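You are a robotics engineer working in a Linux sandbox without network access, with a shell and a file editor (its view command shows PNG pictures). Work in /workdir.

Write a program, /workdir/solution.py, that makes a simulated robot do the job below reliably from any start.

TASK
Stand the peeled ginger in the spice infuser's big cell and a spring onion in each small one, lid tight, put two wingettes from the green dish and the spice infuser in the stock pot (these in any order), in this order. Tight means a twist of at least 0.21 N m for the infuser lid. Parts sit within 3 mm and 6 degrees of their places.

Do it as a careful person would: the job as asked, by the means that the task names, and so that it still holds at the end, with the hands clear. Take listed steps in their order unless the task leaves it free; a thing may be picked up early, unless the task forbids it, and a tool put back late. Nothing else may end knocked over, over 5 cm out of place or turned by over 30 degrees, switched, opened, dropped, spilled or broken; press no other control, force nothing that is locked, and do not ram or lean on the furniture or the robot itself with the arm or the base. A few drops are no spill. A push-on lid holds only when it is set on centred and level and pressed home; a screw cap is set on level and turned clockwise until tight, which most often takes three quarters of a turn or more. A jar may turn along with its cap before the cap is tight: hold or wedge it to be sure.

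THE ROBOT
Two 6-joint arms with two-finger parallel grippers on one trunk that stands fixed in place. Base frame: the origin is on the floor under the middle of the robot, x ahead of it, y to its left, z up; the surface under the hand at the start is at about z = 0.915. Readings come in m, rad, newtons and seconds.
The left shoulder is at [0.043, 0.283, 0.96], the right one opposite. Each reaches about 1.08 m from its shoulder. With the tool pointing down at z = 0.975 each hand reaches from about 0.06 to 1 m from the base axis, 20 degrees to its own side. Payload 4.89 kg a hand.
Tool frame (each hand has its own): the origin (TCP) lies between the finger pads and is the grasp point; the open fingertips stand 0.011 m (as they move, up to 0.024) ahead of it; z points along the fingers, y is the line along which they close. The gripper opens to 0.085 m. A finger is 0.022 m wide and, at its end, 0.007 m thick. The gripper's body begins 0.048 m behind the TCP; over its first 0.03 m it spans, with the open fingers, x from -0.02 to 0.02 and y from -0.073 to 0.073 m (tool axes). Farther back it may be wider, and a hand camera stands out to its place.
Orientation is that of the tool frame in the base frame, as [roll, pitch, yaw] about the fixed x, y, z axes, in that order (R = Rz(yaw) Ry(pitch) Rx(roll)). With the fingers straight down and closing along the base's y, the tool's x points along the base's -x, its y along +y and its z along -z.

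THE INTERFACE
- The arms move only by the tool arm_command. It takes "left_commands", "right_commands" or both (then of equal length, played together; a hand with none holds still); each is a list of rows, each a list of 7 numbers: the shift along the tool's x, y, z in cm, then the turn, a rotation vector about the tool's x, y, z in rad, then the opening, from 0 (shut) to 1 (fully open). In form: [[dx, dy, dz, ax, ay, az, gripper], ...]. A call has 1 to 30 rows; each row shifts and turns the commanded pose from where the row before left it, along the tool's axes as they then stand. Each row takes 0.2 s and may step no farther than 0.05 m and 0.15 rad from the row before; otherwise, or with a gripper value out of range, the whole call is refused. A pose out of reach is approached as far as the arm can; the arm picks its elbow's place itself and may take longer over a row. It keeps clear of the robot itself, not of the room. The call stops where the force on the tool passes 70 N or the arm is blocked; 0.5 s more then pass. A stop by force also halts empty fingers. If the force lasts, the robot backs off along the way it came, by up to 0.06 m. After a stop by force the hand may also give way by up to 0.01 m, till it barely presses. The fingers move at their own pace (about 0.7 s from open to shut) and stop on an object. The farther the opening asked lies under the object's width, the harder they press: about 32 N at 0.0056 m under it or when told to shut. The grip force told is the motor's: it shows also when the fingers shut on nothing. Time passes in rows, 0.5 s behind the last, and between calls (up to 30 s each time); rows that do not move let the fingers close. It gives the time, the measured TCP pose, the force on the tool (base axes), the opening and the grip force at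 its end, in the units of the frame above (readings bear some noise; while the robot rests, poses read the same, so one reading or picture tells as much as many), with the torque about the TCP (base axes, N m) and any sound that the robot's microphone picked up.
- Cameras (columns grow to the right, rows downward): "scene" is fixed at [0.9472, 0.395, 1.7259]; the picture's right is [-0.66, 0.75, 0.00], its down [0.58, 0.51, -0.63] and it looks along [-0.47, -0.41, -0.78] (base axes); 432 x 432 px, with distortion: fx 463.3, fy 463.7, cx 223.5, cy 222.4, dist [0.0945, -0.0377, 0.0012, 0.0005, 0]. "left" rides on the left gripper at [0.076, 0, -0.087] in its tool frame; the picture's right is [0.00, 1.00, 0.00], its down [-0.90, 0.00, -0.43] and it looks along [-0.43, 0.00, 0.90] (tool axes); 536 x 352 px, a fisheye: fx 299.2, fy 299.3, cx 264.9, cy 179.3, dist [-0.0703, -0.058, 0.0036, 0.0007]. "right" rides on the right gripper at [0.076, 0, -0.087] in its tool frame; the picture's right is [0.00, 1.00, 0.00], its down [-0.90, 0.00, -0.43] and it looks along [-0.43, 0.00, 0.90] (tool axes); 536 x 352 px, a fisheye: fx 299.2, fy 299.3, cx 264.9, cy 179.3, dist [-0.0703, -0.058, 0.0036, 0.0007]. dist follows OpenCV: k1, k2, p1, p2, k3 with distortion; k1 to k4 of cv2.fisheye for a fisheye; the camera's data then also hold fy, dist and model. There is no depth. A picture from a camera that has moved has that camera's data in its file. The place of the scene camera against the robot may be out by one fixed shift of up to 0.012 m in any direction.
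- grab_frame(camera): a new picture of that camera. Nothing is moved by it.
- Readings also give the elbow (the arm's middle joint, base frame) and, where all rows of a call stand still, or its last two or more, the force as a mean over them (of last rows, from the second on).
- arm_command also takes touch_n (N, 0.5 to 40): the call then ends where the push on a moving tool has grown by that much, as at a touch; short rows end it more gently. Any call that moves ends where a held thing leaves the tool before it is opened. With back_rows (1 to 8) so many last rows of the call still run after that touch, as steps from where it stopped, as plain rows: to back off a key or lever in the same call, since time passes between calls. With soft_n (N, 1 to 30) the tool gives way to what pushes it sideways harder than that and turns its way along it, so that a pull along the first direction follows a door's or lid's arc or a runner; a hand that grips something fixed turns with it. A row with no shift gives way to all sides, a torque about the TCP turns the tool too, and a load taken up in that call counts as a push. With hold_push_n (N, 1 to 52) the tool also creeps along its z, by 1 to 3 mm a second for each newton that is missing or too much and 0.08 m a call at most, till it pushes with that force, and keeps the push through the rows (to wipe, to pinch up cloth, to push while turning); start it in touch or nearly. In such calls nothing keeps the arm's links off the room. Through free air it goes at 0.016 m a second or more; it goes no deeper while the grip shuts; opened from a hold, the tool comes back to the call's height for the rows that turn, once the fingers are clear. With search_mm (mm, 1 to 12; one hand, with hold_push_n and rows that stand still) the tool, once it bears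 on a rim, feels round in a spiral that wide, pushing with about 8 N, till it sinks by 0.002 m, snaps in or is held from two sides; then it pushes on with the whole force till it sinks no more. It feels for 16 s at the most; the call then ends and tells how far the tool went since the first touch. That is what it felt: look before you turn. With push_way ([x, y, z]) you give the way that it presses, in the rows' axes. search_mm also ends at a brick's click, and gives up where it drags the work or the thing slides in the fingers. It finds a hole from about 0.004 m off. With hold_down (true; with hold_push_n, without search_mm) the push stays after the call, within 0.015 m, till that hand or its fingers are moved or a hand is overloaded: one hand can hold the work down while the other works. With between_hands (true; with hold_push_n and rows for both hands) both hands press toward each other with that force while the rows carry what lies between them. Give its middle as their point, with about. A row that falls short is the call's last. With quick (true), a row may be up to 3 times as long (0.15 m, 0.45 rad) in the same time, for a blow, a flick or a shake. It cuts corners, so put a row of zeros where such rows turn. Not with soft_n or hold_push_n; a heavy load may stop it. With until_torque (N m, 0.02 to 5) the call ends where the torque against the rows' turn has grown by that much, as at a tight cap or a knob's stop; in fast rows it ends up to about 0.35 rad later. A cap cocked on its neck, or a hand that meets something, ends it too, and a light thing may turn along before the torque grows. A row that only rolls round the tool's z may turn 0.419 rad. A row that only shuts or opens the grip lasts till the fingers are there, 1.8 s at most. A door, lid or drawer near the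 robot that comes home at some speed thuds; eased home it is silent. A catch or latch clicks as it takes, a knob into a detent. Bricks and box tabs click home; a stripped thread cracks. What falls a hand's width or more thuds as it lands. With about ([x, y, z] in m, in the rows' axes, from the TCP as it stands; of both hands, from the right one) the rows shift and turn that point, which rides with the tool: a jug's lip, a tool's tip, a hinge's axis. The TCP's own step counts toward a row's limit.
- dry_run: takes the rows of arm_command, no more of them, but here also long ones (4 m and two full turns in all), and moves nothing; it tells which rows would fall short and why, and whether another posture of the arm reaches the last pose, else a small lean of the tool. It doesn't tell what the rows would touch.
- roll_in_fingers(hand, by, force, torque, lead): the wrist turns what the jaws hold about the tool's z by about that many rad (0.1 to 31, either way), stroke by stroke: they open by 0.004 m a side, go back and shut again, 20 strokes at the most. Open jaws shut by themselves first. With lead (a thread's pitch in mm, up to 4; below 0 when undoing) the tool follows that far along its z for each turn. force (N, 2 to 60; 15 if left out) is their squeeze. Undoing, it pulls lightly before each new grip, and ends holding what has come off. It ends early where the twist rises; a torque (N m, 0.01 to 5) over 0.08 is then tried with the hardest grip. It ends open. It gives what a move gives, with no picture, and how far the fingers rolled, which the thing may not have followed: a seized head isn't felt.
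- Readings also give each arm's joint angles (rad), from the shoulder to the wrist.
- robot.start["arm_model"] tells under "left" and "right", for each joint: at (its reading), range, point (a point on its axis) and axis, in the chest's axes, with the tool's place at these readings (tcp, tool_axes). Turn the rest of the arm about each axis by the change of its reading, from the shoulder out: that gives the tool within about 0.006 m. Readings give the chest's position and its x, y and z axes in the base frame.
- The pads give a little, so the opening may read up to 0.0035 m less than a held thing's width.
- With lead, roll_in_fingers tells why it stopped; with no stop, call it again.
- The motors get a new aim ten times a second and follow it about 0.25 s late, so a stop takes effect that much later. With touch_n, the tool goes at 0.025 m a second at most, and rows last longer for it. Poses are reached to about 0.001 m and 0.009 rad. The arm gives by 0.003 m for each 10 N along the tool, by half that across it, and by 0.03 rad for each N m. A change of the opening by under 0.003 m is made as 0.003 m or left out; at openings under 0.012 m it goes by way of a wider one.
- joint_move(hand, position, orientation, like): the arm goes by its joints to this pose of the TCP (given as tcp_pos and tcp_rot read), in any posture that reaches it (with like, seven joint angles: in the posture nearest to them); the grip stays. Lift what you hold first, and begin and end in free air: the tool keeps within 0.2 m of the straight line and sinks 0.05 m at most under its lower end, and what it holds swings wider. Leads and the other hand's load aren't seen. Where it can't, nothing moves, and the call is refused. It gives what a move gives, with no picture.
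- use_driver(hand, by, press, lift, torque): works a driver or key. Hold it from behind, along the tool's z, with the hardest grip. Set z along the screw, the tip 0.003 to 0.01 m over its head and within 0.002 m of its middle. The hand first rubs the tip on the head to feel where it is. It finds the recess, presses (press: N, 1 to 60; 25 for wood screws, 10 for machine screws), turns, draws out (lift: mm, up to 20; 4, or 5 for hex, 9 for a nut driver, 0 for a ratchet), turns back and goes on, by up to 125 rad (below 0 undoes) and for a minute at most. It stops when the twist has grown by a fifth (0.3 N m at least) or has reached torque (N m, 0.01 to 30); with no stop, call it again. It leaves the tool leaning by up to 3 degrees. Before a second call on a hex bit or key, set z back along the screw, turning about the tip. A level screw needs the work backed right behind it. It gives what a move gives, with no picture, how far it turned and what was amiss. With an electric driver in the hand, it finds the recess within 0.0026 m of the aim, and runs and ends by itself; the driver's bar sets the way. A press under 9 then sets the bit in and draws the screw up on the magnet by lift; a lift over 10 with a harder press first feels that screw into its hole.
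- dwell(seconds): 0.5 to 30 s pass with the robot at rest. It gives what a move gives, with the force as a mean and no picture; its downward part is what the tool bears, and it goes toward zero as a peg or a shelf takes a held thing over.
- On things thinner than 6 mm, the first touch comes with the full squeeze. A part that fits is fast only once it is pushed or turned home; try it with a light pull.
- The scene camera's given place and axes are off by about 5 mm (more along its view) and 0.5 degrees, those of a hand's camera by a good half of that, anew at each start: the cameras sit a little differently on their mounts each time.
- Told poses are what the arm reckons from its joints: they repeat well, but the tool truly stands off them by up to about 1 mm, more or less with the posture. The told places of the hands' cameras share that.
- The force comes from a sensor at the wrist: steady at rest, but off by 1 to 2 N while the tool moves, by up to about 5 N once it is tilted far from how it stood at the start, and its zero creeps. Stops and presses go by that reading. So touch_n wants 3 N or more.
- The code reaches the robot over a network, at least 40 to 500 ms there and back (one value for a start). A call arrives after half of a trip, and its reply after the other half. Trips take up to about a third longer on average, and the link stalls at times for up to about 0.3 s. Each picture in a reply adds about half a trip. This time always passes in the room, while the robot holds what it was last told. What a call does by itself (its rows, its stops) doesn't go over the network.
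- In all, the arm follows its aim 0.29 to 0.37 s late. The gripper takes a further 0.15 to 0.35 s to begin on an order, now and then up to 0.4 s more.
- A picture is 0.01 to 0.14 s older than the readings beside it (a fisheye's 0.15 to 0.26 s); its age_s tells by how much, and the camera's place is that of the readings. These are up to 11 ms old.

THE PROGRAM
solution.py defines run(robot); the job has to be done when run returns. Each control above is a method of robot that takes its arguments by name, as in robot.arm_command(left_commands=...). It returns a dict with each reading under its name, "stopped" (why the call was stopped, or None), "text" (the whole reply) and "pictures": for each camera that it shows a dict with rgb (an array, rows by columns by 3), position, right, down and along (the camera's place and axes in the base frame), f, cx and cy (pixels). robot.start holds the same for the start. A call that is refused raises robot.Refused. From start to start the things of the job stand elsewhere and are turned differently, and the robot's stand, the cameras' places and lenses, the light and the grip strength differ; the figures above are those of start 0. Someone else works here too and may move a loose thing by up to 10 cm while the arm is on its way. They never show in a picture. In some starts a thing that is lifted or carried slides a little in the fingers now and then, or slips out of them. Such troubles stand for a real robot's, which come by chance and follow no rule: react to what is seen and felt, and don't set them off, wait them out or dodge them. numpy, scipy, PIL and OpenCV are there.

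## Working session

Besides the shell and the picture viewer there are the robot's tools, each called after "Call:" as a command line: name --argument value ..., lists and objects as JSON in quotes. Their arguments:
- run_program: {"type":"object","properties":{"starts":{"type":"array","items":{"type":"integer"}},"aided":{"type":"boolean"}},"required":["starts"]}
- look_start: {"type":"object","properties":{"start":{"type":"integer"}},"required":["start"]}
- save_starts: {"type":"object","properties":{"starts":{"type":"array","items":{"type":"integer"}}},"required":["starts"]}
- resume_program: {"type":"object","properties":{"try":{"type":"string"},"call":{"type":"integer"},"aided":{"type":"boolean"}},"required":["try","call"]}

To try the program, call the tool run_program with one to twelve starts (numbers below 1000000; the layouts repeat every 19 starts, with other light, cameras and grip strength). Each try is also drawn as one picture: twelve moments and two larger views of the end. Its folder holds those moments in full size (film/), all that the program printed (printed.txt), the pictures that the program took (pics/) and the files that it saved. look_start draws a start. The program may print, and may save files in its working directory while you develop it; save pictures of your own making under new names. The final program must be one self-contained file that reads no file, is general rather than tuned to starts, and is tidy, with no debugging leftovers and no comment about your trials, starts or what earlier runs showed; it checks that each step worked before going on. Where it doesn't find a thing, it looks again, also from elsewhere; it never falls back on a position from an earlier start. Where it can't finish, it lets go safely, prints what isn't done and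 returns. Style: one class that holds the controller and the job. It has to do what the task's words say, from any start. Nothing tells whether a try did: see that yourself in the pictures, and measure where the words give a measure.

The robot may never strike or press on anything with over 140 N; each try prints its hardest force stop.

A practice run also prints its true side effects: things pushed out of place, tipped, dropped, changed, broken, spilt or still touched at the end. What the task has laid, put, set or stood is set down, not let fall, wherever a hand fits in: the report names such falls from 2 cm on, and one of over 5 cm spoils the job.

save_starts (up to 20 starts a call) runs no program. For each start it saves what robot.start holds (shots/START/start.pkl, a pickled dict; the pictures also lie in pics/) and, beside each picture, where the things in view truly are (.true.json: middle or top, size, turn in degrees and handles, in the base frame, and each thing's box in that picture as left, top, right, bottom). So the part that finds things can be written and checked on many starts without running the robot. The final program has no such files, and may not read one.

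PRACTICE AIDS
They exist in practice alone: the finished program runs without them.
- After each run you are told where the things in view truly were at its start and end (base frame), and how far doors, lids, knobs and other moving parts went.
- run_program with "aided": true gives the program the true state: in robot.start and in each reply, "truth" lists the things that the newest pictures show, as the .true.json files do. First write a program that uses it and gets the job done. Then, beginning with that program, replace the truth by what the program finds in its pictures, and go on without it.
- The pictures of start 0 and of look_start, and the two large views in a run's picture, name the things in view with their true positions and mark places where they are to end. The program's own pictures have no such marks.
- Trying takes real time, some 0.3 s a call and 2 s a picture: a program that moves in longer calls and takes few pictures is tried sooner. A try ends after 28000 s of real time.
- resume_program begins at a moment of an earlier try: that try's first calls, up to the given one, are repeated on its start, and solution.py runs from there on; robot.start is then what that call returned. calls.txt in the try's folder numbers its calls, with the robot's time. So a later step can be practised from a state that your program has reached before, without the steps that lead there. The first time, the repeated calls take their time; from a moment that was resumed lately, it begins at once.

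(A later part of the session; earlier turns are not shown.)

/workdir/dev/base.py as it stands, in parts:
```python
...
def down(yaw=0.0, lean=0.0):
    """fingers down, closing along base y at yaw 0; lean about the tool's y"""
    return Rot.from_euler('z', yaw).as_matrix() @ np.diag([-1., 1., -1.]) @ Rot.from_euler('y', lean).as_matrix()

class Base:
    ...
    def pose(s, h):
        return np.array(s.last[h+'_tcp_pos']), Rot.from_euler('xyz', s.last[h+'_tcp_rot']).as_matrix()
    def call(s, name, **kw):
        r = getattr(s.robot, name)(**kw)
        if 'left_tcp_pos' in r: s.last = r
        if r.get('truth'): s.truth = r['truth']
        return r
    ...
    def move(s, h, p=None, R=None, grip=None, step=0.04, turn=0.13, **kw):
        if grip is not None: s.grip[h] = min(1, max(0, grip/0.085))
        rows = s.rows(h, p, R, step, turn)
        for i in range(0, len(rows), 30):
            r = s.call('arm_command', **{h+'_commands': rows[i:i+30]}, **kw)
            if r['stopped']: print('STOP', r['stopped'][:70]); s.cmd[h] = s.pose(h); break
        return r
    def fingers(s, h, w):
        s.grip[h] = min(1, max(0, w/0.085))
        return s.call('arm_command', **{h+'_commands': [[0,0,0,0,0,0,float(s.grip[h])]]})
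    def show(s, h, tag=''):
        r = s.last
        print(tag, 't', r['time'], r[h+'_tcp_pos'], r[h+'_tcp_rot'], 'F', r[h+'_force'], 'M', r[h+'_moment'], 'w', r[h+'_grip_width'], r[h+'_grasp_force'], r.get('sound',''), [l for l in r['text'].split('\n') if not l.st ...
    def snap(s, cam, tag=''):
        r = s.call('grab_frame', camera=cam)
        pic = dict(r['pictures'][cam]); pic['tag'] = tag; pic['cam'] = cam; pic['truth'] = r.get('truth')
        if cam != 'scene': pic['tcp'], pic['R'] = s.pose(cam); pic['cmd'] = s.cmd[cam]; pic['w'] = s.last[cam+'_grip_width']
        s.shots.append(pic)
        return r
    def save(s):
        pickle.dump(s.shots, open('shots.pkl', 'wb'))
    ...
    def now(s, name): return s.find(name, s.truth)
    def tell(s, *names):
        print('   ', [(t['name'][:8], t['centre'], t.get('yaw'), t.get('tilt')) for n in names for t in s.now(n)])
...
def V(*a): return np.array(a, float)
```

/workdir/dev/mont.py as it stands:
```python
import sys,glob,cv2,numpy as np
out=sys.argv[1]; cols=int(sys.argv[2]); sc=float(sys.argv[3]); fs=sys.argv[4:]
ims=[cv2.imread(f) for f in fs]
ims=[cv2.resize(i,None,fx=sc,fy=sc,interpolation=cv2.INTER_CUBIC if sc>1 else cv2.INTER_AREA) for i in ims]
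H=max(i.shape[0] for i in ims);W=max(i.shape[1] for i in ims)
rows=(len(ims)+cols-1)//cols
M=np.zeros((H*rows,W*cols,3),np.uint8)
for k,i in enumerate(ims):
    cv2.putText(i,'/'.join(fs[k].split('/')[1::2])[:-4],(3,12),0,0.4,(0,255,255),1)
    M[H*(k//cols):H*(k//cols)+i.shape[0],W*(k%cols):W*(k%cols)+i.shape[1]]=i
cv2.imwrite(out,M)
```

View /workdir/pics/m.png

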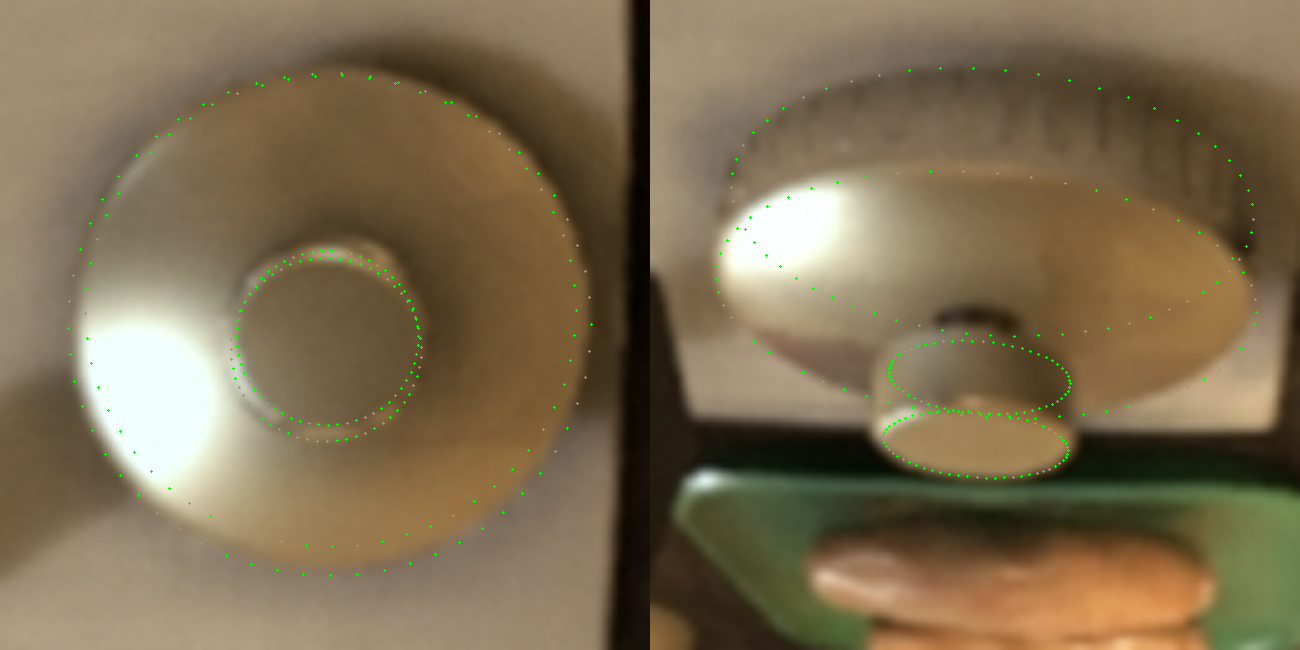

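```bash
cd /workdir; cat > dev/e4.py <<'E'
def run(robot):
    s = Base(robot); h='left'
    lid=V(0.56,0.228); c=V(0.402,0.0)
    s.move(h,V(*lid,1.02),down(1.0),grip=0.085); s.move(h,None,down(2.0)); s.snap(h,'lid pre')
    s.fingers(h,0.04)
    p0=s.cmd[h][0].copy()
    for k in [0,1,2,3,4,5,4,3,2,1,0,0]:
        s.move(h,p0+V(0.0004*k,0,0)); print(k*0.4,np.round((s.pose(h)[0]-p0)*1000,1),s.last['left_tcp_rot'])
    z=0.923+0.0175+0.024
    s.move(h,V(*lid,z),step=0.015); s.fingers(h,0.0); s.show(h,'grip')
    s.move(h,V(*lid,z+0.065),step=0.02); s.snap(h,'lid held'); s.tell('infuser lid')
    s.move(h,V(*c,z+0.06)); s.snap(h,'lid over'); s.tell('infuser lid')
    s.move(h,V(*c,z+0.035),step=0.002,touch_n=4); s.show(h,'on'); s.snap(h,'lid on');s.tell('infuser lid','spice infuser')
    for k in range(10):
        s.call('arm_command',left_commands=[[0,0,0,0,0,0.125,0]]*4,hold_push_n=15,until_torque=0.3); s.show(h,'turn'); s.tell('infuser lid','spice infuser')
    s.snap(h,'end'); print(s.now('infuser lid'))
    s.save()
E
cat dev/base.py dev/e4.py > solution.py
```

```text
(no output)
```

Call:
resume_program --try "runs/005_start0" --call 92 --aided true

```text
start 0: the program ran to its end; ended at 210 s after 35 calls; force stops 0; side effects: infuser is still touched; picture: runs/006_start0/film.png
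truly, at the start (base frame, m): spice infuser middle [0.407, 0.123, 0.945], turned -98.0 degrees; peeled ginger piece middle [0.6, 0.155, 0.947], turned 0.0 degrees; spring onion piece middle [0.522, 0.157, 0.947], turned -90.0 degrees; spring onion piece middle [0.522, 0.107, 0.947], turned -90.0 degrees; spring onion piece middle [0.586, 0.103, 0.947], turned -90.0 degrees; infuser lid middle [0.56, 0.228, 0.937], turned -90.0 degrees; wingette middle [0.742, 0.218, 0.931], turned -86.0 degrees; wingette middle [0.678, 0.218, 0.931], turned -94.0 degrees; small white board middle [0.56, 0.175, 0.919], turned -90.0 degrees; stock pot middle [0.68, -0.217, 1.003], turned -90.0 degrees; chicken wing middle [0.633, -0.254, 0.94]; trivet middle [0.62, 0.39, 0.924], turned -90.0 degrees; salt canister lid middle [0.789, 0.077, 1.06], turned -28.0 degrees
truly, at the end (base frame, m): spice infuser middle [0.402, 0.001, 0.945], turned -6.0 degrees; peeled ginger piece middle [0.391, 0.001, 0.943], turned -5.0 degrees; spring onion piece middle [0.409, -0.014, 0.943], turned -95.0 degrees; spring onion piece middle [0.419, 0.0, 0.943], turned -95.0 degrees; spring onion piece middle [0.411, 0.014, 0.943], turned -89.0 degrees; infuser lid middle [0.542, 0.179, 0.937], turned -85.0 degrees; wingette middle [0.742, 0.218, 0.931], turned -86.0 degrees; wingette middle [0.678, 0.218, 0.931], turned -94.0 degrees; small white board middle [0.56, 0.175, 0.919], turned -90.0 degrees; chicken wing middle [0.633, -0.254, 0.94]; stock pot middle [0.68, -0.217, 1.003], turned -90.0 degrees; green dish middle [0.71, 0.218, 0.921], turned -90.0 degrees; red salt canister middle [0.789, 0.077, 0.989], turned -28.0 degrees; chicken wing middle [0.578, -0.582, 0.937]; chicken wing middle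 [0.636, -0.478, 0.938]; salt canister lid middle [0.789, 0.077, 1.06], turned -28.0 degrees
t 189.3 [0.4025, 0.0005, 1.0003] [-3.138, 0.005, -1.138] F [0.2, 0.3, 0.1] M [-0.06, 0.03, 0.02] w 0.0 23.4  []
    [('infuser ', [0.542, 0.179, 0.937], -85.0, 0), ('spice in', [0.402, 0.0, 0.945], -3.0, 0)]
turn t 192.0 [0.4033, 0.0002, 0.9931] [-3.135, 0.0, -1.639] F [-0.6, 0.0, 18.5] M [0.04, -0.01, 0.01] w 0.0 22.0  []
    [('infuser ', [0.542, 0.179, 0.937], -85.0, 0), ('spice in', [0.402, 0.0, 0.945], -3.0, 0)]
turn t 194.0 [0.4039, -0.0005, 0.9932] [-3.136, 0.005, -2.138] F [3.1, -0.2, 15.1] M [-0.03, -0.1, 0.05] w 0.0 21.7  []
    [('infuser ', [0.542, 0.179, 0.937], -85.0, 0), ('spice in', [0.402, 0.0, 0.945], -3.0, 0)]
turn t 195.9 [0.4042, -0.0011, 0.9931] [-3.133, 0.007, -2.639] F [2.0, -2.2, 15.3] M [-0.1, 0.0, 0.04] w 0.0 22.0  []
    [('infuser ', [0.542, 0.179, 0.937], -85.0, 0), ('spice in', [0.402, 0.0, 0.945], -4.0, 0)]
turn t 197.8 [0.4038, -0.0011, 0.9931] [-3.14, 0.007, -3.14] F [1.3, -2.1, 15.8] M [-0.08, 0.02, 0.04] w 0.0 22.2  []
    [('infuser ', [0.542, 0.179, 0.937], -85.0, 0), ('spice in', [0.402, 0.0, 0.945], -4.0, 0)]
turn t 199.8 [0.4031, -0.0011, 0.9931] [3.14, 0.003, 2.642] F [-1.5, -2.0, 15.5] M [-0.08, 0.08, 0.02] w 0.0 21.8  []
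    [('infuser ', [0.542, 0.179, 0.937], -85.0, 0), ('spice in', [0.402, 0.0, 0.945], -4.0, 0)]
turn t 201.7 [0.4028, -0.0007, 0.9931] [-3.14, 0.0, 2.147] F [-2.0, -1.7, 15.6] M [-0.05, 0.05, 0.04] w 0.0 22.1  []
    [('infuser ', [0.542, 0.179, 0.937], -85.0, 0), ('spice in', [0.402, 0.001, 0.945], -5.0, 0)]
turn t 203.7 [0.4028, -0.0005, 0.993] [3.14, -0.001, 1.642] F [-0.1, -0.1, 15.8] M [0.0, 0.1, 0.03] w 0.0 21.7  []
    [('infuser ', [0.542, 0.179, 0.937], -85.0, 0), ('spice in', [0.402, 0.001, 0.945], -5.0, 0)]
turn t 205.6 [0.403, -0.0005, 0.993] [3.133, -0.002, 1.143] F [-0.1, 0.1, 15.9] M [-0.01, 0.04, 0.04] w 0.0 21.9  []
    [('infuser ', [0.542, 0.179, 0.937], -85.0, 0), ('spice in', [0.402, 0.001, 0.945], -5.0, 0)]
turn t 207.5 [0.4034, -0.0008, 0.9933] [3.14, -0.007, 0.647] F [0.9, -1.0, 13.4] M [-0.05, 0.02, 0.05] w 0.0 22.0  []
    [('infuser ', [0.542, 0.179, 0.937], -85.0, 0), ('spice in', [0.402, 0.001, 0.945], -5.0, 0)]
turn t 209.4 [0.4035, -0.001, 0.9933] [-3.14, -0.009, 0.147] F [1.4, -2.6, 14.8] M [-0.03, -0.01, 0.05] w 0.0 22.2  []
    [('infuser ', [0.542, 0.179, 0.937], -85.0, 0), ('spice in', [0.402, 0.001, 0.945], -6.0, 0)]
[{'name': 'infuser lid', 'centre': [0.542, 0.179, 0.937], 'size': [0.061, 0.061, 0.028], 'yaw': -85.0, 'tilt': 0, 'foot_top_z': [0.923, 0.951]}]
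```

```bash
cd /workdir; head -18 runs/006_start0/printed.txt | cut -c1-200; head -20 runs/006_start0/calls.txt | tail -3;  sed -n 90,112p runs/006_start0/calls.txt | tr '\n' ';'; python3 -c "
import pickle
for p in pickle.load(open('runs/006_start0/shots.pkl','rb')): print(p['tag'],[t['centre'] for t in p['truth'] if t['name']=='infuser lid'])"; python3 dev/mont.py pics/m.png 2 1 $(ls runs/006_start0/pics/*.png | tail -5 | head -2)
```

```text
0.0 [-0.4  0.6  1.3] [-3.138, 0.005, -1.138]
0.4 [0.9 0.6 1.6] [-3.138, 0.007, -1.138]
0.8 [0.7 0.6 1.7] [-3.138, 0.005, -1.138]
1.2000000000000002 [0.7 0.6 1.7] [-3.138, 0.005, -1.138]
1.6 [2.1 0.6 1.5] [-3.138, 0.007, -1.138]
2.0 [2.1 0.6 1.5] [-3.138, 0.005, -1.138]
1.6 [2.1 0.6 1.5] [-3.138, 0.005, -1.138]
1.2000000000000002 [2.1 0.6 1.5] [-3.138, 0.005, -1.138]
0.8 [0.9 0.5 1.6] [-3.138, 0.005, -1.138]
0.4 [1.  0.5 1.6] [-3.138, 0.007, -1.138]
0.0 [1.  0.5 1.6] [-3.138, 0.005, -1.138]
0.0 [1.  0.5 1.6] [-3.138, 0.005, -1.138]
grip t 179.9 [0.5601, 0.2285, 0.9656] [-3.138, 0.005, -1.138] F [0.1, 0.3, 0.1] M [-0.04, 0.01, 0.01] w 0.0 24.1  []
    [('infuser ', [0.542, 0.179, 0.937], -85.0, 0)]
    [('infuser ', [0.542, 0.179, 0.937], -85.0, 0)]
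on t 189.3 [0.4025, 0.0005, 1.0003] [-3.138, 0.005, -1.138] F [0.2, 0.3, 0.1] M [-0.06, 0.03, 0.02] w 0.0 23.4  []
    [('infuser ', [0.542, 0.179, 0.937], -85.0, 0), ('spice in', [0.402, 0.0, 0.945], -3.0, 0)]
turn t 192.0 [0.4033, 0.0002, 0.9931] [-3.135, 0.0, -1.639] F [-0.6, 0.0, 18.5] M [0.04, -0.01, 0.01] w 0.0 22.0  []
18 31.1 s arm_command
19 33.1 s arm_command
20 34.4 s arm_command
90 148.9 s arm_command;91 151.1 s arm_command;92 151.5 s grab_frame;93 154.3 s arm_command;94 157.1 s arm_command;95 157.6 s grab_frame;96 159.8 s arm_command;97 161.2 s arm_command;98 162.6 s arm_command;99 163.9 s arm_command;100 165.2 s arm_command;101 166.6 s arm_command;102 167.9 s arm_command;103 169.2 s arm_command;104 170.6 s arm_command;105 171.9 s arm_command;106 173.2 s arm_command;107 174.6 s arm_command;108 175.9 s arm_command;109 177.9 s arm_command;110 179.9 s arm_command;111 181.7 s arm_command;112 182.2 s grab_frame;lid pre [[0.542, 0.179, 0.937]]
lid held [[0.542, 0.179, 0.937]]
lid over [[0.542, 0.179, 0.937]]
lid on [[0.542, 0.179, 0.937]]
end [[0.542, 0.179, 0.937]]
```

View /workdir/pics/m.png

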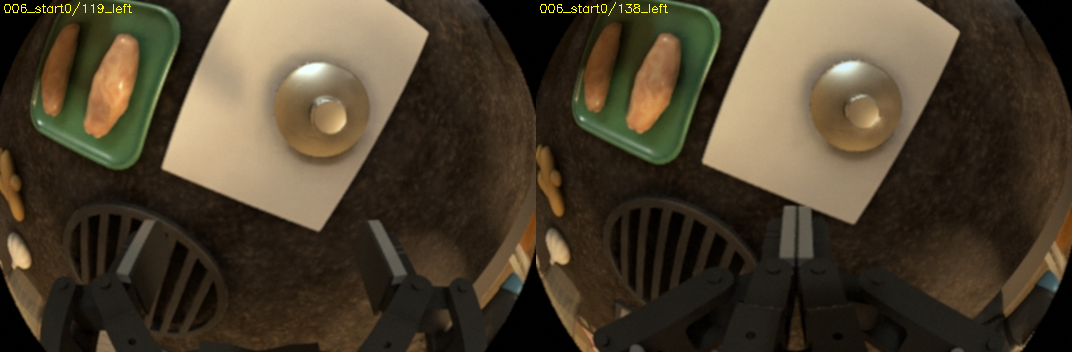

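```bash
cd /workdir; cat > dev/e4.py <<'E'
def trim(s,h,p,lever=0.03):
    for _ in range(3):
        q,Q=s.pose(h); e=np.r_[p[:2],0]-(q+Q[:,2]*lever)*[1,1,0]; print('  trim',np.round(e*1000,2))
        if np.linalg.norm(e)<0.0003: break
        a=-s.last[h+'_joint angles'][0]; P,R=s.cmd[h]; w=P+V(-0.1*np.cos(a),-0.1*np.sin(a),0.242)
        T=Rot.from_rotvec(np.cross([0,0,-1],e)/(0.242+lever)).as_matrix()
        s.move(h,w+T@(P-w),T@R)
def run(robot):
    s = Base(robot); h='left'
    lid=V(0.56,0.228); c=V(0.402,0.0)
    s.move(h,V(*lid,1.02),down(2.0),grip=0.04); s.snap(h,'lid pre')
    lid=V(*s.now('infuser lid')[0]['centre'][:2])
    z=0.923+0.0175+0.024
    s.move(h,V(*lid,1.0)); s.snap(h,'lid pre')
    s.move(h,V(*lid,z),step=0.015); trim(s,h,lid); s.fingers(h,0.0); s.show(h,'grip')
    s.move(h,V(*lid,z+0.065),step=0.02); s.snap(h,'lid held'); s.tell('infuser lid')
    s.move(h,V(*c,z+0.06)); trim(s,h,c); s.snap(h,'lid over'); s.tell('infuser lid')
    s.move(h,s.cmd[h][0]-V(0,0,0.025),step=0.002,touch_n=4); s.show(h,'on'); s.snap(h,'lid on');s.tell('infuser lid','spice infuser')
    for k in range(10):
        s.call('arm_command',left_commands=[[0,0,0,0,0,0.125,0]]*4,hold_push_n=15,until_torque=0.3); s.show(h,'turn'); s.tell('infuser lid','spice infuser')
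    s.snap(h,'end'); print(s.now('infuser lid'))
    s.save()
E
cat dev/base.py dev/e4.py > solution.py
```

```text
(no output)
```

Call:
resume_program --try "runs/005_start0" --call 92 --aided true

```text
start 0: the program ran to its end; ended at 198 s after 29 calls; force stops 0; side effects: infuser lid is still touched; picture: runs/007_start0/film.png
truly, at the start (base frame, m): spice infuser middle [0.407, 0.123, 0.945], turned -98.0 degrees; peeled ginger piece middle [0.6, 0.155, 0.947], turned 0.0 degrees; spring onion piece middle [0.522, 0.157, 0.947], turned -90.0 degrees; spring onion piece middle [0.522, 0.107, 0.947], turned -90.0 degrees; spring onion piece middle [0.586, 0.103, 0.947], turned -90.0 degrees; infuser lid middle [0.56, 0.228, 0.937], turned -90.0 degrees; wingette middle [0.742, 0.218, 0.931], turned -86.0 degrees; wingette middle [0.678, 0.218, 0.931], turned -94.0 degrees; small white board middle [0.56, 0.175, 0.919], turned -90.0 degrees; stock pot middle [0.68, -0.217, 1.003], turned -90.0 degrees; chicken wing middle [0.633, -0.254, 0.94]; trivet middle [0.62, 0.39, 0.924], turned -90.0 degrees; salt canister lid middle [0.789, 0.077, 1.06], turned -28.0 degrees
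truly, at the end (base frame, m): spice infuser middle [0.404, 0.0, 0.945], turned -7.0 degrees; infuser lid middle [0.404, 0.0, 0.982], turned -11.0 degrees; wingette middle [0.742, 0.218, 0.931], turned -86.0 degrees; wingette middle [0.678, 0.218, 0.931], turned -94.0 degrees; small white board middle [0.56, 0.175, 0.919], turned -90.0 degrees; chicken wing middle [0.633, -0.254, 0.94]; stock pot middle [0.68, -0.217, 1.003], turned -90.0 degrees; green dish middle [0.71, 0.218, 0.921], turned -90.0 degrees; chicken wing middle [0.578, -0.582, 0.937]; red salt canister middle [0.789, 0.077, 0.989], turned -28.0 degrees; salt canister lid middle [0.789, 0.077, 1.06], turned -28.0 degrees; chicken wing middle [0.636, -0.478, 0.938]; foam meat tray middle [0.623, -0.531, 0.938], turned -97.0 degrees; soaked meat pad middle [0.622, -0.533, 0.922], its own corners [[0.566, -0.391, 0.921], [0.529, -0.647, 0.921], [0.669, -0.67, 0.928], [0.708, -0.418, 0.925]], 100% lying open; top pantry drawers pan drawer middle [0.447, -0.43, 0.782], slid to 0.0 (shut 0.0, open 0.475); chicken wing middle [0.692, -0.494, 0.943]
truly, parts that move: top left drawers drawer slides from 0 (shut) to 475 (open) mm: 0 at the start, 0 to 0 on the way, 0 at the end; top pantry drawers pan drawer slides from 0 (shut) to 475 (open) mm: 0 at the start, 0 to 0 on the way, 0 at the end
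 much
on t 176.8 [0.4021, -0.0001, 1.0122] [3.138, 0.0, -1.141] F [-0.2, 0.1, 0.8] M [0.01, 0.02, 0.0] w 0.0216 31.6  []
    [('infuser ', [0.403, 0.0, 0.983], -85.0, 1), ('spice in', [0.403, 0.0, 0.945], -3.0, 1)]
turn t 179.5 [0.4024, 0.0003, 1.0117] [-3.138, -0.005, -1.637] F [-1.3, 1.7, 14.1] M [0.09, 0.15, 0.04] w 0.0216 31.2  []
    [('infuser ', [0.403, 0.0, 0.983], -113.0, 0), ('spice in', [0.403, 0.0, 0.945], -5.0, 0)]
turn t 181.6 [0.4028, 0.0002, 1.0118] [-3.14, -0.003, -2.138] F [-1.1, 1.4, 13.7] M [0.09, 0.19, 0.05] w 0.0216 31.8  []
    [('infuser ', [0.403, 0.0, 0.983], -142.0, 0), ('spice in', [0.403, 0.0, 0.945], -5.0, 0)]
turn t 183.5 [0.4031, -0.0005, 1.0117] [-3.14, -0.001, -2.632] F [-0.2, 3.1, 13.2] M [0.11, 0.08, 0.04] w 0.0216 31.6  []
    [('infuser ', [0.404, 0.0, 0.983], -170.0, 0), ('spice in', [0.404, 0.0, 0.945], -6.0, 0)]
turn t 185.4 [0.4031, -0.0004, 1.0115] [-3.136, 0.004, -3.138] F [0.5, -0.6, 12.9] M [0.06, 0.07, 0.06] w 0.0216 31.6  []
    [('infuser ', [0.404, 0.0, 0.982], 161.0, 0), ('spice in', [0.404, 0.0, 0.945], -6.0, 0)]
turn t 187.5 [0.403, -0.0008, 1.0113] [-3.14, 0.005, 2.646] F [0.5, -0.5, 12.8] M [-0.1, 0.04, 0.05] w 0.0216 31.8  []
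    [('infuser ', [0.404, 0.0, 0.982], 132.0, 0), ('spice in', [0.404, 0.0, 0.945], -6.0, 0)]
turn t 189.7 [0.4026, -0.0008, 1.0108] [-3.142, 0.009, 2.147] F [0.1, -0.1, 15.7] M [-0.08, 0.04, 0.0] w 0.0216 31.8  []
    [('infuser ', [0.404, 0.0, 0.982], 104.0, 0), ('spice in', [0.404, 0.0, 0.945], -7.0, 0)]
turn t 191.6 [0.4024, -0.0009, 1.0107] [3.141, 0.005, 1.651] F [0.0, -0.6, 15.2] M [-0.03, 0.06, 0.05] w 0.0216 32.0  []
    [('infuser ', [0.404, 0.0, 0.982], 75.0, 0), ('spice in', [0.404, 0.0, 0.945], -7.0, 0)]
turn t 193.6 [0.4023, -0.0006, 1.0105] [3.14, 0.009, 1.147] F [-2.1, -1.7, 15.9] M [0.04, 0.17, 0.04] w 0.0216 32.0  []
    [('infuser ', [0.404, 0.0, 0.982], 47.0, 0), ('spice in', [0.404, 0.0, 0.945], -7.0, 0)]
turn t 195.5 [0.4022, -0.0006, 1.0103] [3.14, 0.004, 0.651] F [-1.9, 1.9, 15.8] M [0.1, 0.17, 0.05] w 0.0216 31.5  []
    [('infuser ', [0.404, 0.0, 0.982], 18.0, 0), ('spice in', [0.404, 0.0, 0.945], -7.0, 0)]
turn t 197.4 [0.4026, -0.0007, 1.0102] [3.141, 0.0, 0.15] F [-1.9, 2.5, 16.0] M [0.1, 0.15, 0.05] w 0.0216 31.8  []
    [('infuser ', [0.404, 0.0, 0.982], -10.0, 0), ('spice in', [0.404, 0.0, 0.945], -7.0, 0)]
[{'name': 'infuser lid', 'centre': [0.404, 0.0, 0.982], 'size': [0.061, 0.061, 0.028], 'yaw': -11.0, 'tilt': 0, 'foot_top_z': [0.967, 0.996]}]
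```

```bash
cd /workdir; head -12 runs/007_start0/printed.txt | cut -c1-200
```

```text
  trim [-0.35 -1.15  0.  ]
  trim [ 0.45 -0.45  0.  ]
  trim [-0.05  0.35  0.  ]
grip t 164.6 [0.542, 0.1786, 0.9657] [-3.138, 0.004, -1.142] F [0.2, -0.4, 0.4] M [0.07, 0.07, -0.01] w 0.0216 31.8  []
    [('infuser ', [0.543, 0.18, 1.002], -85.0, 0)]
  trim [-0.75 -0.25  0.  ]
  trim [-0.15  0.27  0.  ]
  trim [ 0.45 -0.83  0.  ]
    [('infuser ', [0.403, 0.0, 0.995], -85.0, 0)]
STOP stopped in row 9 (left hand): the force on the tool changed by as much
on t 176.8 [0.4021, -0.0001, 1.0122] [3.138, 0.0, -1.141] F [-0.2, 0.1, 0.8] M [0.01, 0.02, 0.0] w 0.0216 31.6  []
    [('infuser ', [0.403, 0.0, 0.983], -85.0, 1), ('spice in', [0.403, 0.0, 0.945], -3.0, 1)]
```

```bash
cd /workdir; python3 - <<'E'
s=open('dev/e4.py').read()
s=s[:s.index("    for k in range(10)")]
s=s.replace("; s.snap(h,'lid held')","").replace(" s.snap(h,'lid on');","").replace("    s.move(h,V(*lid,1.0)); s.snap(h,'lid pre')\n","")
s+='''    s.call('arm_command',left_commands=[[0,0,0,0,0,0.25,0]]*20,hold_push_n=10,until_torque=0.3); s.show(h,'turn'); s.tell('infuser lid','spice infuser')
    s.fingers(h,0.035); s.show(h); s.cmd[h]=s.pose(h); P=s.cmd[h][0].copy()
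    s.call('arm_command',left_commands=[[0,0,-0.3,0,0,0,0.41]]+[[0,0,0,0,0,-0.25,0.41]]*20+[[0,0,0.3,0,0,0,0.41]]); s.fingers(h,0); s.show(h); s.tell('infuser lid','spice infuser')
    for k,f in enumerate([15]*6+[25,25,35,45]):
        s.call('arm_command',left_commands=[[0,0,0,0,0,0.06,0]]*8,hold_push_n=f,until_torque=0.25); s.show(h,'turn'); s.tell('infuser lid','spice infuser')
        if s.last['stopped']: print(s.last['stopped']); break
    s.call('dwell',seconds=1); s.show(h)
    s.snap(h,'end'); print(s.now('infuser lid'))
    s.save()
'''
open('dev/e4.py','w').write(s)
E
cat dev/base.py dev/e4.py > solution.py
```

```text
(no output)
```

Call:
resume_program --try "runs/005_start0" --call 92 --aided true

```text
start 0: the program ran to its end; ended at 219 s after 30 calls; force stops 0; side effects: infuser lid is still touched; picture: runs/008_start0/film.png
truly, at the start (base frame, m): spice infuser middle [0.407, 0.123, 0.945], turned -98.0 degrees; peeled ginger piece middle [0.6, 0.155, 0.947], turned 0.0 degrees; spring onion piece middle [0.522, 0.157, 0.947], turned -90.0 degrees; spring onion piece middle [0.522, 0.107, 0.947], turned -90.0 degrees; spring onion piece middle [0.586, 0.103, 0.947], turned -90.0 degrees; infuser lid middle [0.56, 0.228, 0.937], turned -90.0 degrees; wingette middle [0.742, 0.218, 0.931], turned -86.0 degrees; wingette middle [0.678, 0.218, 0.931], turned -94.0 degrees; small white board middle [0.56, 0.175, 0.919], turned -90.0 degrees; stock pot middle [0.68, -0.217, 1.003], turned -90.0 degrees; chicken wing middle [0.633, -0.254, 0.94]; trivet middle [0.62, 0.39, 0.924], turned -90.0 degrees; salt canister lid middle [0.789, 0.077, 1.06], turned -28.0 degrees
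truly, at the end (base frame, m): spice infuser middle [0.405, -0.001, 0.945], turned -13.0 degrees; infuser lid middle [0.405, 0.0, 0.98], turned 86.0 degrees; wingette middle [0.742, 0.218, 0.931], turned -86.0 degrees; wingette middle [0.678, 0.218, 0.931], turned -94.0 degrees; small white board middle [0.56, 0.175, 0.919], turned -90.0 degrees; chicken wing middle [0.633, -0.254, 0.94]; stock pot middle [0.68, -0.217, 1.003], turned -90.0 degrees; green dish middle [0.71, 0.218, 0.921], turned -90.0 degrees; red salt canister middle [0.789, 0.077, 0.989], turned -28.0 degrees; chicken wing middle [0.578, -0.582, 0.937]; chicken wing middle [0.636, -0.478, 0.938]; salt canister lid middle [0.789, 0.077, 1.06], turned -28.0 degrees; foam meat tray middle [0.623, -0.531, 0.938], turned -97.0 degrees; soaked meat pad middle [0.622, -0.533, 0.922], its own corners [[0.566, -0.391, 0.921], [0.529, -0.647, 0.921], [0.669, -0.67, 0.928], [0.708, -0.418, 0.925]], 100% lying open; top pantry drawers pan drawer middle [0.447, -0.43, 0.782], slid to 0.0 (shut 0.0, open 0.475); chicken wing middle [0.692, -0.494, 0.943]
truly, parts that move: top left drawers drawer slides from 0 (shut) to 475 (open) mm: 0 at the start, 0 to 0 on the way, 0 at the end; top pantry drawers pan drawer slides from 0 (shut) to 475 (open) mm: 0 at the start, 0 to 0 on the way, 0 at the end
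002, 1.006] [-3.14, 0.0, -1.615] F [-1.6, 1.5, 13.6] M [0.02, 0.01, 0.06] w 0.022 31.9  []
    [('infuser ', [0.404, -0.001, 0.981], -38.0, 0), ('spice in', [0.404, 0.0, 0.945], -10.0, 0)]
turn t 194.8 [0.4034, -0.0002, 1.0058] [-3.136, -0.003, -2.098] F [0.0, -0.4, 12.5] M [-0.09, 0.01, 0.03] w 0.022 32.3  []
    [('infuser ', [0.404, -0.001, 0.981], -66.0, 0), ('spice in', [0.404, 0.0, 0.945], -10.0, 0)]
turn t 197.4 [0.4036, -0.0005, 1.0055] [-3.134, 0.002, -2.576] F [0.0, 0.7, 15.2] M [-0.1, 0.06, 0.03] w 0.022 32.2  []
    [('infuser ', [0.404, -0.001, 0.981], -93.0, 0), ('spice in', [0.404, -0.001, 0.945], -11.0, 0)]
turn t 200.2 [0.4039, -0.0008, 1.0053] [-3.136, 0.004, -3.059] F [-1.0, -0.5, 15.0] M [0.02, -0.03, 0.05] w 0.022 31.5  []
    [('infuser ', [0.404, 0.0, 0.981], -121.0, 0), ('spice in', [0.404, 0.0, 0.945], -11.0, 0)]
turn t 202.9 [0.4037, -0.0009, 1.0052] [-3.136, 0.003, 2.747] F [0.7, -2.2, 14.6] M [-0.11, -0.04, 0.06] w 0.022 31.7  []
    [('infuser ', [0.404, 0.0, 0.981], -148.0, 0), ('spice in', [0.404, 0.0, 0.945], -11.0, 0)]
turn t 205.6 [0.4035, -0.001, 1.005] [-3.137, 0.007, 2.269] F [1.4, -2.5, 14.6] M [-0.07, 0.09, 0.05] w 0.022 31.5  []
    [('infuser ', [0.404, 0.0, 0.981], -176.0, 0), ('spice in', [0.404, 0.0, 0.945], -12.0, 0)]
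turn t 208.3 [0.4031, -0.0014, 1.0044] [3.138, 0.007, 1.787] F [-2.0, 0.7, 24.0] M [0.09, 0.1, 0.05] w 0.022 32.1  []
    [('infuser ', [0.404, 0.0, 0.981], 158.0, 0), ('spice in', [0.404, 0.0, 0.945], -12.0, 0)]
turn t 211.0 [0.403, -0.0014, 1.0041] [3.138, 0.002, 1.307] F [-2.7, -0.8, 24.1] M [0.06, 0.22, 0.05] w 0.022 31.3  []
    [('infuser ', [0.404, 0.0, 0.98], 130.0, 0), ('spice in', [0.404, 0.0, 0.945], -12.0, 0)]
turn t 213.7 [0.403, -0.0014, 1.0039] [3.138, -0.002, 0.825] F [-4.3, 0.2, 33.6] M [0.13, 0.22, 0.06] w 0.022 31.9  []
    [('infuser ', [0.405, 0.0, 0.98], 103.0, 0), ('spice in', [0.405, 0.0, 0.945], -13.0, 0)]
turn t 216.4 [0.4033, -0.0016, 1.004] [3.138, -0.003, 0.52] F [0.9, 0.0, 1.5] M [0.06, 0.07, -0.03] w 0.022 31.9  []
    [('infuser ', [0.405, -0.001, 0.98], 86.0, 0), ('spice in', [0.405, -0.001, 0.945], -13.0, 0)]
stopped in row 6 (left hand): the torque grew by the amount asked; the commanded pose is now the measured one
 t 218.3 [0.4032, -0.0015, 1.004] [3.138, -0.004, 0.523] F [0.7, 0.1, 0.7] M [0.0, 0.02, 0.0] w 0.022 32.3  []
[{'name': 'infuser lid', 'centre': [0.405, 0.0, 0.98], 'size': [0.061, 0.061, 0.028], 'yaw': 86.0, 'tilt': 0, 'foot_top_z': [0.966, 0.994]}]
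```

```bash
cd /workdir; tail -2 runs/008_start0/calls.txt; cat > dev/e5.py <<'E'
def run(robot):
    s = Base(robot); h='left'
    def turn(a,f=45):
        s.call('arm_command',left_commands=[[0,0,0,0,0,a/3,0]]*3+[[0]*7]*2,hold_push_n=f,hold_down=True); r=s.last
        print(a,r['left_tcp_rot'][2],r['left_force'][2],r['left_moment'][2],s.now('infuser lid')[0]['yaw'],s.now('spice infuser')[0]['yaw'],r['stopped'],[l for l in r['text'].split('\n') if not l.startswith(('left','right','chest','time'))])
    turn(0); turn(0)
    for k in range(10): turn(0.04)
    for k in range(7): turn(-0.03)
    for k in range(3): turn(0.1)
    s.cmd[h]=s.pose(h); s.fingers(h,0.04); s.move(h,s.cmd[h][0]+V(0,0,0.06)); s.move(h,[0.4,0.3,1.15])
    h='right'; c=V(*s.now('infuser lid')[0]['centre'][:2])
    s.move(h,V(*c,1.06),down(0),grip=0.04); s.snap(h,'closed')
    s.move(h,V(*c,1.007),step=0.015); s.fingers(h,0); s.show(h)
    s.move(h,V(*c,1.21)); s.snap(h,'held inf'); s.show(h)
    s.move(h,V(0.674,-0.217,1.21)); s.move(h,V(0.674,-0.217,1.075)); s.snap(h,'in pot')
    s.move(h,V(0.674,-0.217,1.005),step=0.004,touch_n=4); s.show(h); s.tell('spice infuser','chicken wing')
    s.call('arm_command',right_commands=[[0]*7]*10,hold_push_n=8); s.show(h); s.tell('spice infuser','chicken wing')
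    a=np.arange(25)*np.pi/6; P=np.c_[np.cos(a),np.sin(a)]*0.6*np.sin(np.arange(25)*np.pi/24)[:,None]**0.5
    s.call('arm_command',right_commands=[[float(x),float(y),0,0,0,0,0] for x,y in np.diff(np.nan_to_num(P),axis=0)],hold_push_n=6); s.show(h); s.tell('spice infuser','chicken wing')
    s.cmd[h]=s.pose(h); s.fingers(h,0.04); s.move(h,s.cmd[h][0]+V(0,0,0.05),step=0.01); s.move(h,V(0.72,-0.217,1.15),down(0,0.2)); s.snap(h,'after'); s.tell('spice infuser','chicken wing','spring onion piece','peeled ginger piece')
    s.save()
E
cat dev/base.py dev/e5.py > solution.py
```

```text
121 218.3 s dwell
122 218.9 s grab_frame
```

Call:
resume_program --try "runs/008_start0" --call 122 --aided true

```text
start 0: the program ran to its end; ended at 312 s after 41 calls; force stops 0; side effects: none; picture: runs/009_start0/film.png
truly, at the start (base frame, m): spice infuser middle [0.407, 0.123, 0.945], turned -98.0 degrees; peeled ginger piece middle [0.6, 0.155, 0.947], turned 0.0 degrees; spring onion piece middle [0.522, 0.157, 0.947], turned -90.0 degrees; spring onion piece middle [0.522, 0.107, 0.947], turned -90.0 degrees; spring onion piece middle [0.586, 0.103, 0.947], turned -90.0 degrees; infuser lid middle [0.56, 0.228, 0.937], turned -90.0 degrees; wingette middle [0.742, 0.218, 0.931], turned -86.0 degrees; wingette middle [0.678, 0.218, 0.931], turned -94.0 degrees; small white board middle [0.56, 0.175, 0.919], turned -90.0 degrees; stock pot middle [0.68, -0.217, 1.003], turned -90.0 degrees; chicken wing middle [0.633, -0.254, 0.94]; trivet middle [0.62, 0.39, 0.924], turned -90.0 degrees; salt canister lid middle [0.789, 0.077, 1.06], turned -28.0 degrees
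truly, at the end (base frame, m): spice infuser middle [0.674, -0.216, 0.95], turned -28.0 degrees; infuser lid middle [0.674, -0.216, 0.985], turned 58.0 degrees; wingette middle [0.742, 0.218, 0.931], turned -86.0 degrees; wingette middle [0.678, 0.218, 0.931], turned -94.0 degrees; stock pot middle [0.68, -0.217, 1.003], turned -90.0 degrees; chicken wing middle [0.744, -0.209, 0.936]; chicken wing middle [0.621, -0.262, 0.94]; small white board middle [0.56, 0.175, 0.919], turned -90.0 degrees; salt canister lid middle [0.789, 0.077, 1.06], turned -28.0 degrees; trivet middle [0.62, 0.39, 0.924], turned -90.0 degrees; blue plastic lid middle [0.936, -0.358, 0.925], turned -90.0 degrees; red salt canister middle [0.789, 0.077, 0.989], turned -28.0 degrees; chicken wing middle [0.636, -0.478, 0.938]; chicken wing middle [0.692, -0.494, 0.943]; wire skimmer middle [1.021, 0.025, 1.054], turned -168.0 degrees; timer start button middle [1.035, -0.422, 1.082], slid to -0.0 (shut 0.0, open 0.004)
truly, parts that move: top left drawers drawer slides from 0 (shut) to 475 (open) mm: 0 at the start, 0 to 0 on the way, 0 at the end; timer start button slides from 0 (shut) to 4 (open) mm: -0 at the start, -0 to -0 on the way, -0 at the end
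0 -13.0 None []
0.04 0.496 43.2 0.15 84.0 -13.0 None []
0.04 0.454 45.6 0.13 82.0 -14.0 None []
0.04 0.413 45.2 0.14 79.0 -16.0 None []
0.04 0.377 44.5 0.13 77.0 -17.0 None []
0.04 0.33 44.4 0.19 75.0 -18.0 None []
0.04 0.293 46.7 0.16 73.0 -19.0 None []
0.04 0.255 44.7 0.16 70.0 -20.0 None []
0.04 0.218 44.5 0.14 68.0 -22.0 None []
0.04 0.173 44.6 0.18 66.0 -23.0 None []
0.04 0.135 44.7 0.16 64.0 -24.0 None []
-0.03 0.15 46.6 -0.19 65.0 -24.0 None []
-0.03 0.182 44.1 -0.18 66.0 -22.0 None []
-0.03 0.208 44.7 -0.18 68.0 -21.0 None []
-0.03 0.239 46.3 -0.17 70.0 -19.0 None []
-0.03 0.27 43.8 -0.16 71.0 -17.0 None []
-0.03 0.299 44.7 -0.16 73.0 -16.0 None []
-0.03 0.33 44.1 -0.16 75.0 -14.0 None []
0.1 0.246 46.6 0.19 70.0 -16.0 None []
0.1 0.145 46.3 0.2 64.0 -22.0 None []
0.1 0.042 46.1 0.19 58.0 -27.0 None []
STOP stopped in row 2 (left hand): the held thing left the tool; the comman
 t 281.8 [0.4069, -0.0032, 1.0068] [-3.14, 0.002, 3.138] F [-0.4, -0.1, 0.2] M [-0.02, -0.07, 0.01] w 0.022 31.4  []
 t 284.0 [0.4069, -0.003, 1.2096] [-3.14, 0.0, 3.138] F [0.0, 0.3, -1.8] M [-0.03, -0.01, -0.02] w 0.022 31.6  []
STOP stopped in row 18 (right hand): the force on the tool changed by as mu
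 t 294.8 [0.6746, -0.2171, 1.0119] [-3.14, 0.002, 3.138] F [-0.3, 0.2, 1.1] M [-0.02, -0.07, 0.01] w 0.022 31.9  []
    [('spice in', [0.675, -0.217, 0.95], -28.0, 0), ('chicken ', [0.628, -0.262, 0.94], None, None), ('chicken ', [0.741, -0.21, 0.936], None, None), ('chicken ', [0.692, -0.494, 0.943], None, None)]
 t 298.1 [0.6746, -0.2171, 1.0118] [-3.14, 0.004, 3.138] F [-1.1, -0.2, 6.6] M [-0.02, 0.0, 0.01] w 0.022 31.4  []
    [('spice in', [0.675, -0.217, 0.95], -28.0, 0), ('chicken ', [0.628, -0.262, 0.94], None, None), ('chicken ', [0.741, -0.21, 0.936], None, None), ('chicken ', [0.692, -0.494, 0.943], None, None)]
 t 304.0 [0.6741, -0.2172, 1.0118] [-3.14, 0.0, 3.138] F [-1.7, -0.6, 5.2] M [-0.04, 0.04, -0.01] w 0.022 31.5  []
    [('spice in', [0.674, -0.217, 0.95], -28.0, 0), ('chicken ', [0.621, -0.262, 0.94], None, None), ('chicken ', [0.744, -0.209, 0.936], None, None), ('chicken ', [0.692, -0.494, 0.943], None, None)]
    [('spice in', [0.674, -0.216, 0.95], -28.0, 0), ('chicken ', [0.744, -0.209, 0.936], None, None), ('chicken ', [0.621, -0.262, 0.94], None, None), ('chicken ', [0.636, -0.478, 0.938], None, None), ('chicken ', [0.692, -0.494, 0.943], None, None), ('spring o', [0.675, -0.233, 0.949], -116.0, 0), ('peeled g', [0.664, -0.212, 0.949], -28.0, 0)]
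```

```bash
cd /workdir; head -24 runs/009_start0/printed.txt | cut -c1-200;  python3 dev/mont.py pics/m.png 2 1 $(ls runs/009_start0/pics/*.png | tail -4)
```

```text
0 0.523 43.4 0.01 86.0 -13.0 None []
0 0.523 45.3 0.01 86.0 -13.0 None []
0.04 0.496 43.2 0.15 84.0 -13.0 None []
0.04 0.454 45.6 0.13 82.0 -14.0 None []
0.04 0.413 45.2 0.14 79.0 -16.0 None []
0.04 0.377 44.5 0.13 77.0 -17.0 None []
0.04 0.33 44.4 0.19 75.0 -18.0 None []
0.04 0.293 46.7 0.16 73.0 -19.0 None []
0.04 0.255 44.7 0.16 70.0 -20.0 None []
0.04 0.218 44.5 0.14 68.0 -22.0 None []
0.04 0.173 44.6 0.18 66.0 -23.0 None []
0.04 0.135 44.7 0.16 64.0 -24.0 None []
-0.03 0.15 46.6 -0.19 65.0 -24.0 None []
-0.03 0.182 44.1 -0.18 66.0 -22.0 None []
-0.03 0.208 44.7 -0.18 68.0 -21.0 None []
-0.03 0.239 46.3 -0.17 70.0 -19.0 None []
-0.03 0.27 43.8 -0.16 71.0 -17.0 None []
-0.03 0.299 44.7 -0.16 73.0 -16.0 None []
-0.03 0.33 44.1 -0.16 75.0 -14.0 None []
0.1 0.246 46.6 0.19 70.0 -16.0 None []
0.1 0.145 46.3 0.2 64.0 -22.0 None []
0.1 0.042 46.1 0.19 58.0 -27.0 None []
STOP stopped in row 2 (left hand): the held thing left the tool; the comman
 t 281.8 [0.4069, -0.0032, 1.0068] [-3.14, 0.002, 3.138] F [-0.4, -0.1, 0.2] M [-0.02, -0.07, 0.01] w 0.022 31.4  []
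```

View /workdir/pics/m.png

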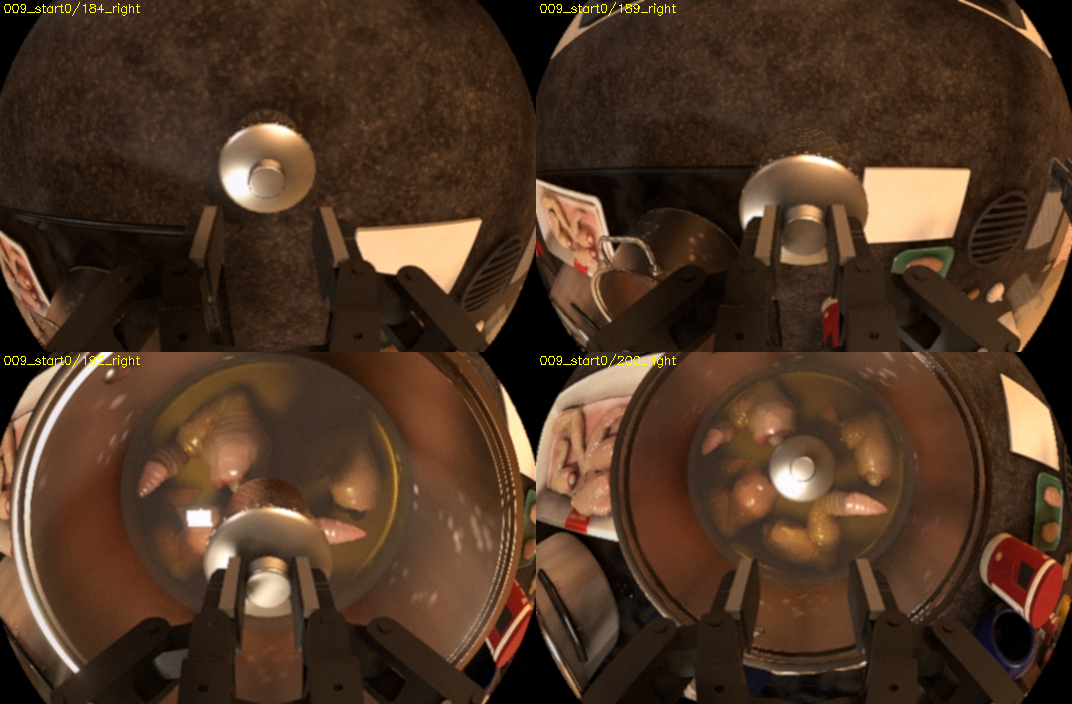

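Call:
save_starts --starts '[19,20,21,22,23,24,25,26,27,28,29,30,31,32,33,34,35,36,37,38]'

```text
shots/19: start.pkl, pics/000_scene.true.json, pics/000_right.true.json, pics/000_left.true.json
shots/20: start.pkl, pics/000_scene.true.json, pics/000_right.true.json, pics/000_left.true.json
shots/21: start.pkl, pics/000_scene.true.json, pics/000_right.true.json, pics/000_left.true.json
shots/22: start.pkl, pics/000_scene.true.json, pics/000_right.true.json, pics/000_left.true.json
shots/23: start.pkl, pics/000_scene.true.json, pics/000_right.true.json, pics/000_left.true.json
shots/24: start.pkl, pics/000_scene.true.json, pics/000_right.true.json, pics/000_left.true.json
shots/25: start.pkl, pics/000_scene.true.json, pics/000_right.true.json, pics/000_left.true.json
shots/26: start.pkl, pics/000_scene.true.json, pics/000_right.true.json, pics/000_left.true.json
shots/27: start.pkl, pics/000_scene.true.json, pics/000_right.true.json, pics/000_left.true.json
shots/28: start.pkl, pics/000_scene.true.json, pics/000_right.true.json, pics/000_left.true.json
shots/29: start.pkl, pics/000_scene.true.json, pics/000_right.true.json, pics/000_left.true.json
shots/30: start.pkl, pics/000_scene.true.json, pics/000_right.true.json, pics/000_left.true.json
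shots/31: start.pkl, pics/000_scene.true.json, pics/000_right.true.json, pics/000_left.true.json
shots/32: start.pkl, pics/000_scene.true.json, pics/000_right.true.json, pics/000_left.true.json
shots/33: start.pkl, pics/000_scene.true.json, pics/000_right.true.json, pics/000_left.true.json
shots/34: start.pkl, pics/000_scene.true.json, pics/000_right.true.json, pics/000_left.true.json
shots/35: start.pkl, pics/000_scene.true.json, pics/000_right.true.json, pics/000_left.true.json
shots/36: start.pkl, pics/000_scene.true.json, pics/000_right.true.json, pics/000_left.true.json
shots/37: start.pkl, pics/000_scene.true.json, pics/000_right.true.json, pics/000_left.true.json
shots/38: start.pkl, pics/000_scene.true.json, pics/000_right.true.json, pics/000_left.true.json
```

```bash
cd /workdir; cat > dev/e6.py <<'E'
def run(robot):
    s = Base(robot); h='left'
    s.fingers(h,0.085); s.move(h,s.cmd[h][0]+V(0,0,0.06)); s.move(h,[0.4,0.15,1.1],down(-1.5))
    h='right'; c=V(*s.now('infuser lid')[0]['centre'][:2])
    d=c-[0.06,-0.42]; t=np.radians(75); az=np.arctan2(d[1],d[0])-np.arcsin((0.133+0.247*np.sin(t))/np.linalg.norm(d)); y=az+np.pi/2
    R=down(y,-t); P=V(*c,0.937)-0.005*R[:,2]
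    s.move(h,V(0.35,-0.2,1.1),down(y)); s.move(h,P+V(0,0,0.1),R); print(s.last['right_joint angles']); s.snap(h,'side')
    s.move(h,P+V(0,0,0.03),step=0.015); s.move(h,P,step=0.005,touch_n=6); s.show(h); print(s.last['right_joint angles']); s.snap(h,'side')
    s.fingers(h,0); s.show(h); s.tell('spice infuser')
    h='left'; c=V(*s.now('infuser lid')[0]['centre'][:2])
    s.move(h,V(*c,1.05),down(y-np.pi+0.4)); s.snap(h,'closed'); s.move(h,V(*c,0.985),step=0.005,touch_n=6); s.show(h); s.fingers(h,0); s.show(h); s.show('right'); s.snap('scene')
    def turn(a):
        s.call('arm_command',left_commands=[[0,0,0,0,0,a/2,0]]*2); r=s.last
        print(a,r['left_tcp_rot'][2],r['left_force'],r['left_moment'][2],r['right_moment'][2],s.now('infuser lid')[0]['yaw'],s.now('spice infuser')[0]['yaw'],r['stopped'],[l for l in r['text'].split('\n') if not l.startswith(('left','right','chest','time'))])
    for k in range(20):
        turn(0.04)
        if s.last['left_moment'][2]>1.0: break
    for k in range(6): turn(-0.04)
    s.save()
E
cat dev/base.py dev/e6.py > solution.py
```

```text
(no output)
```

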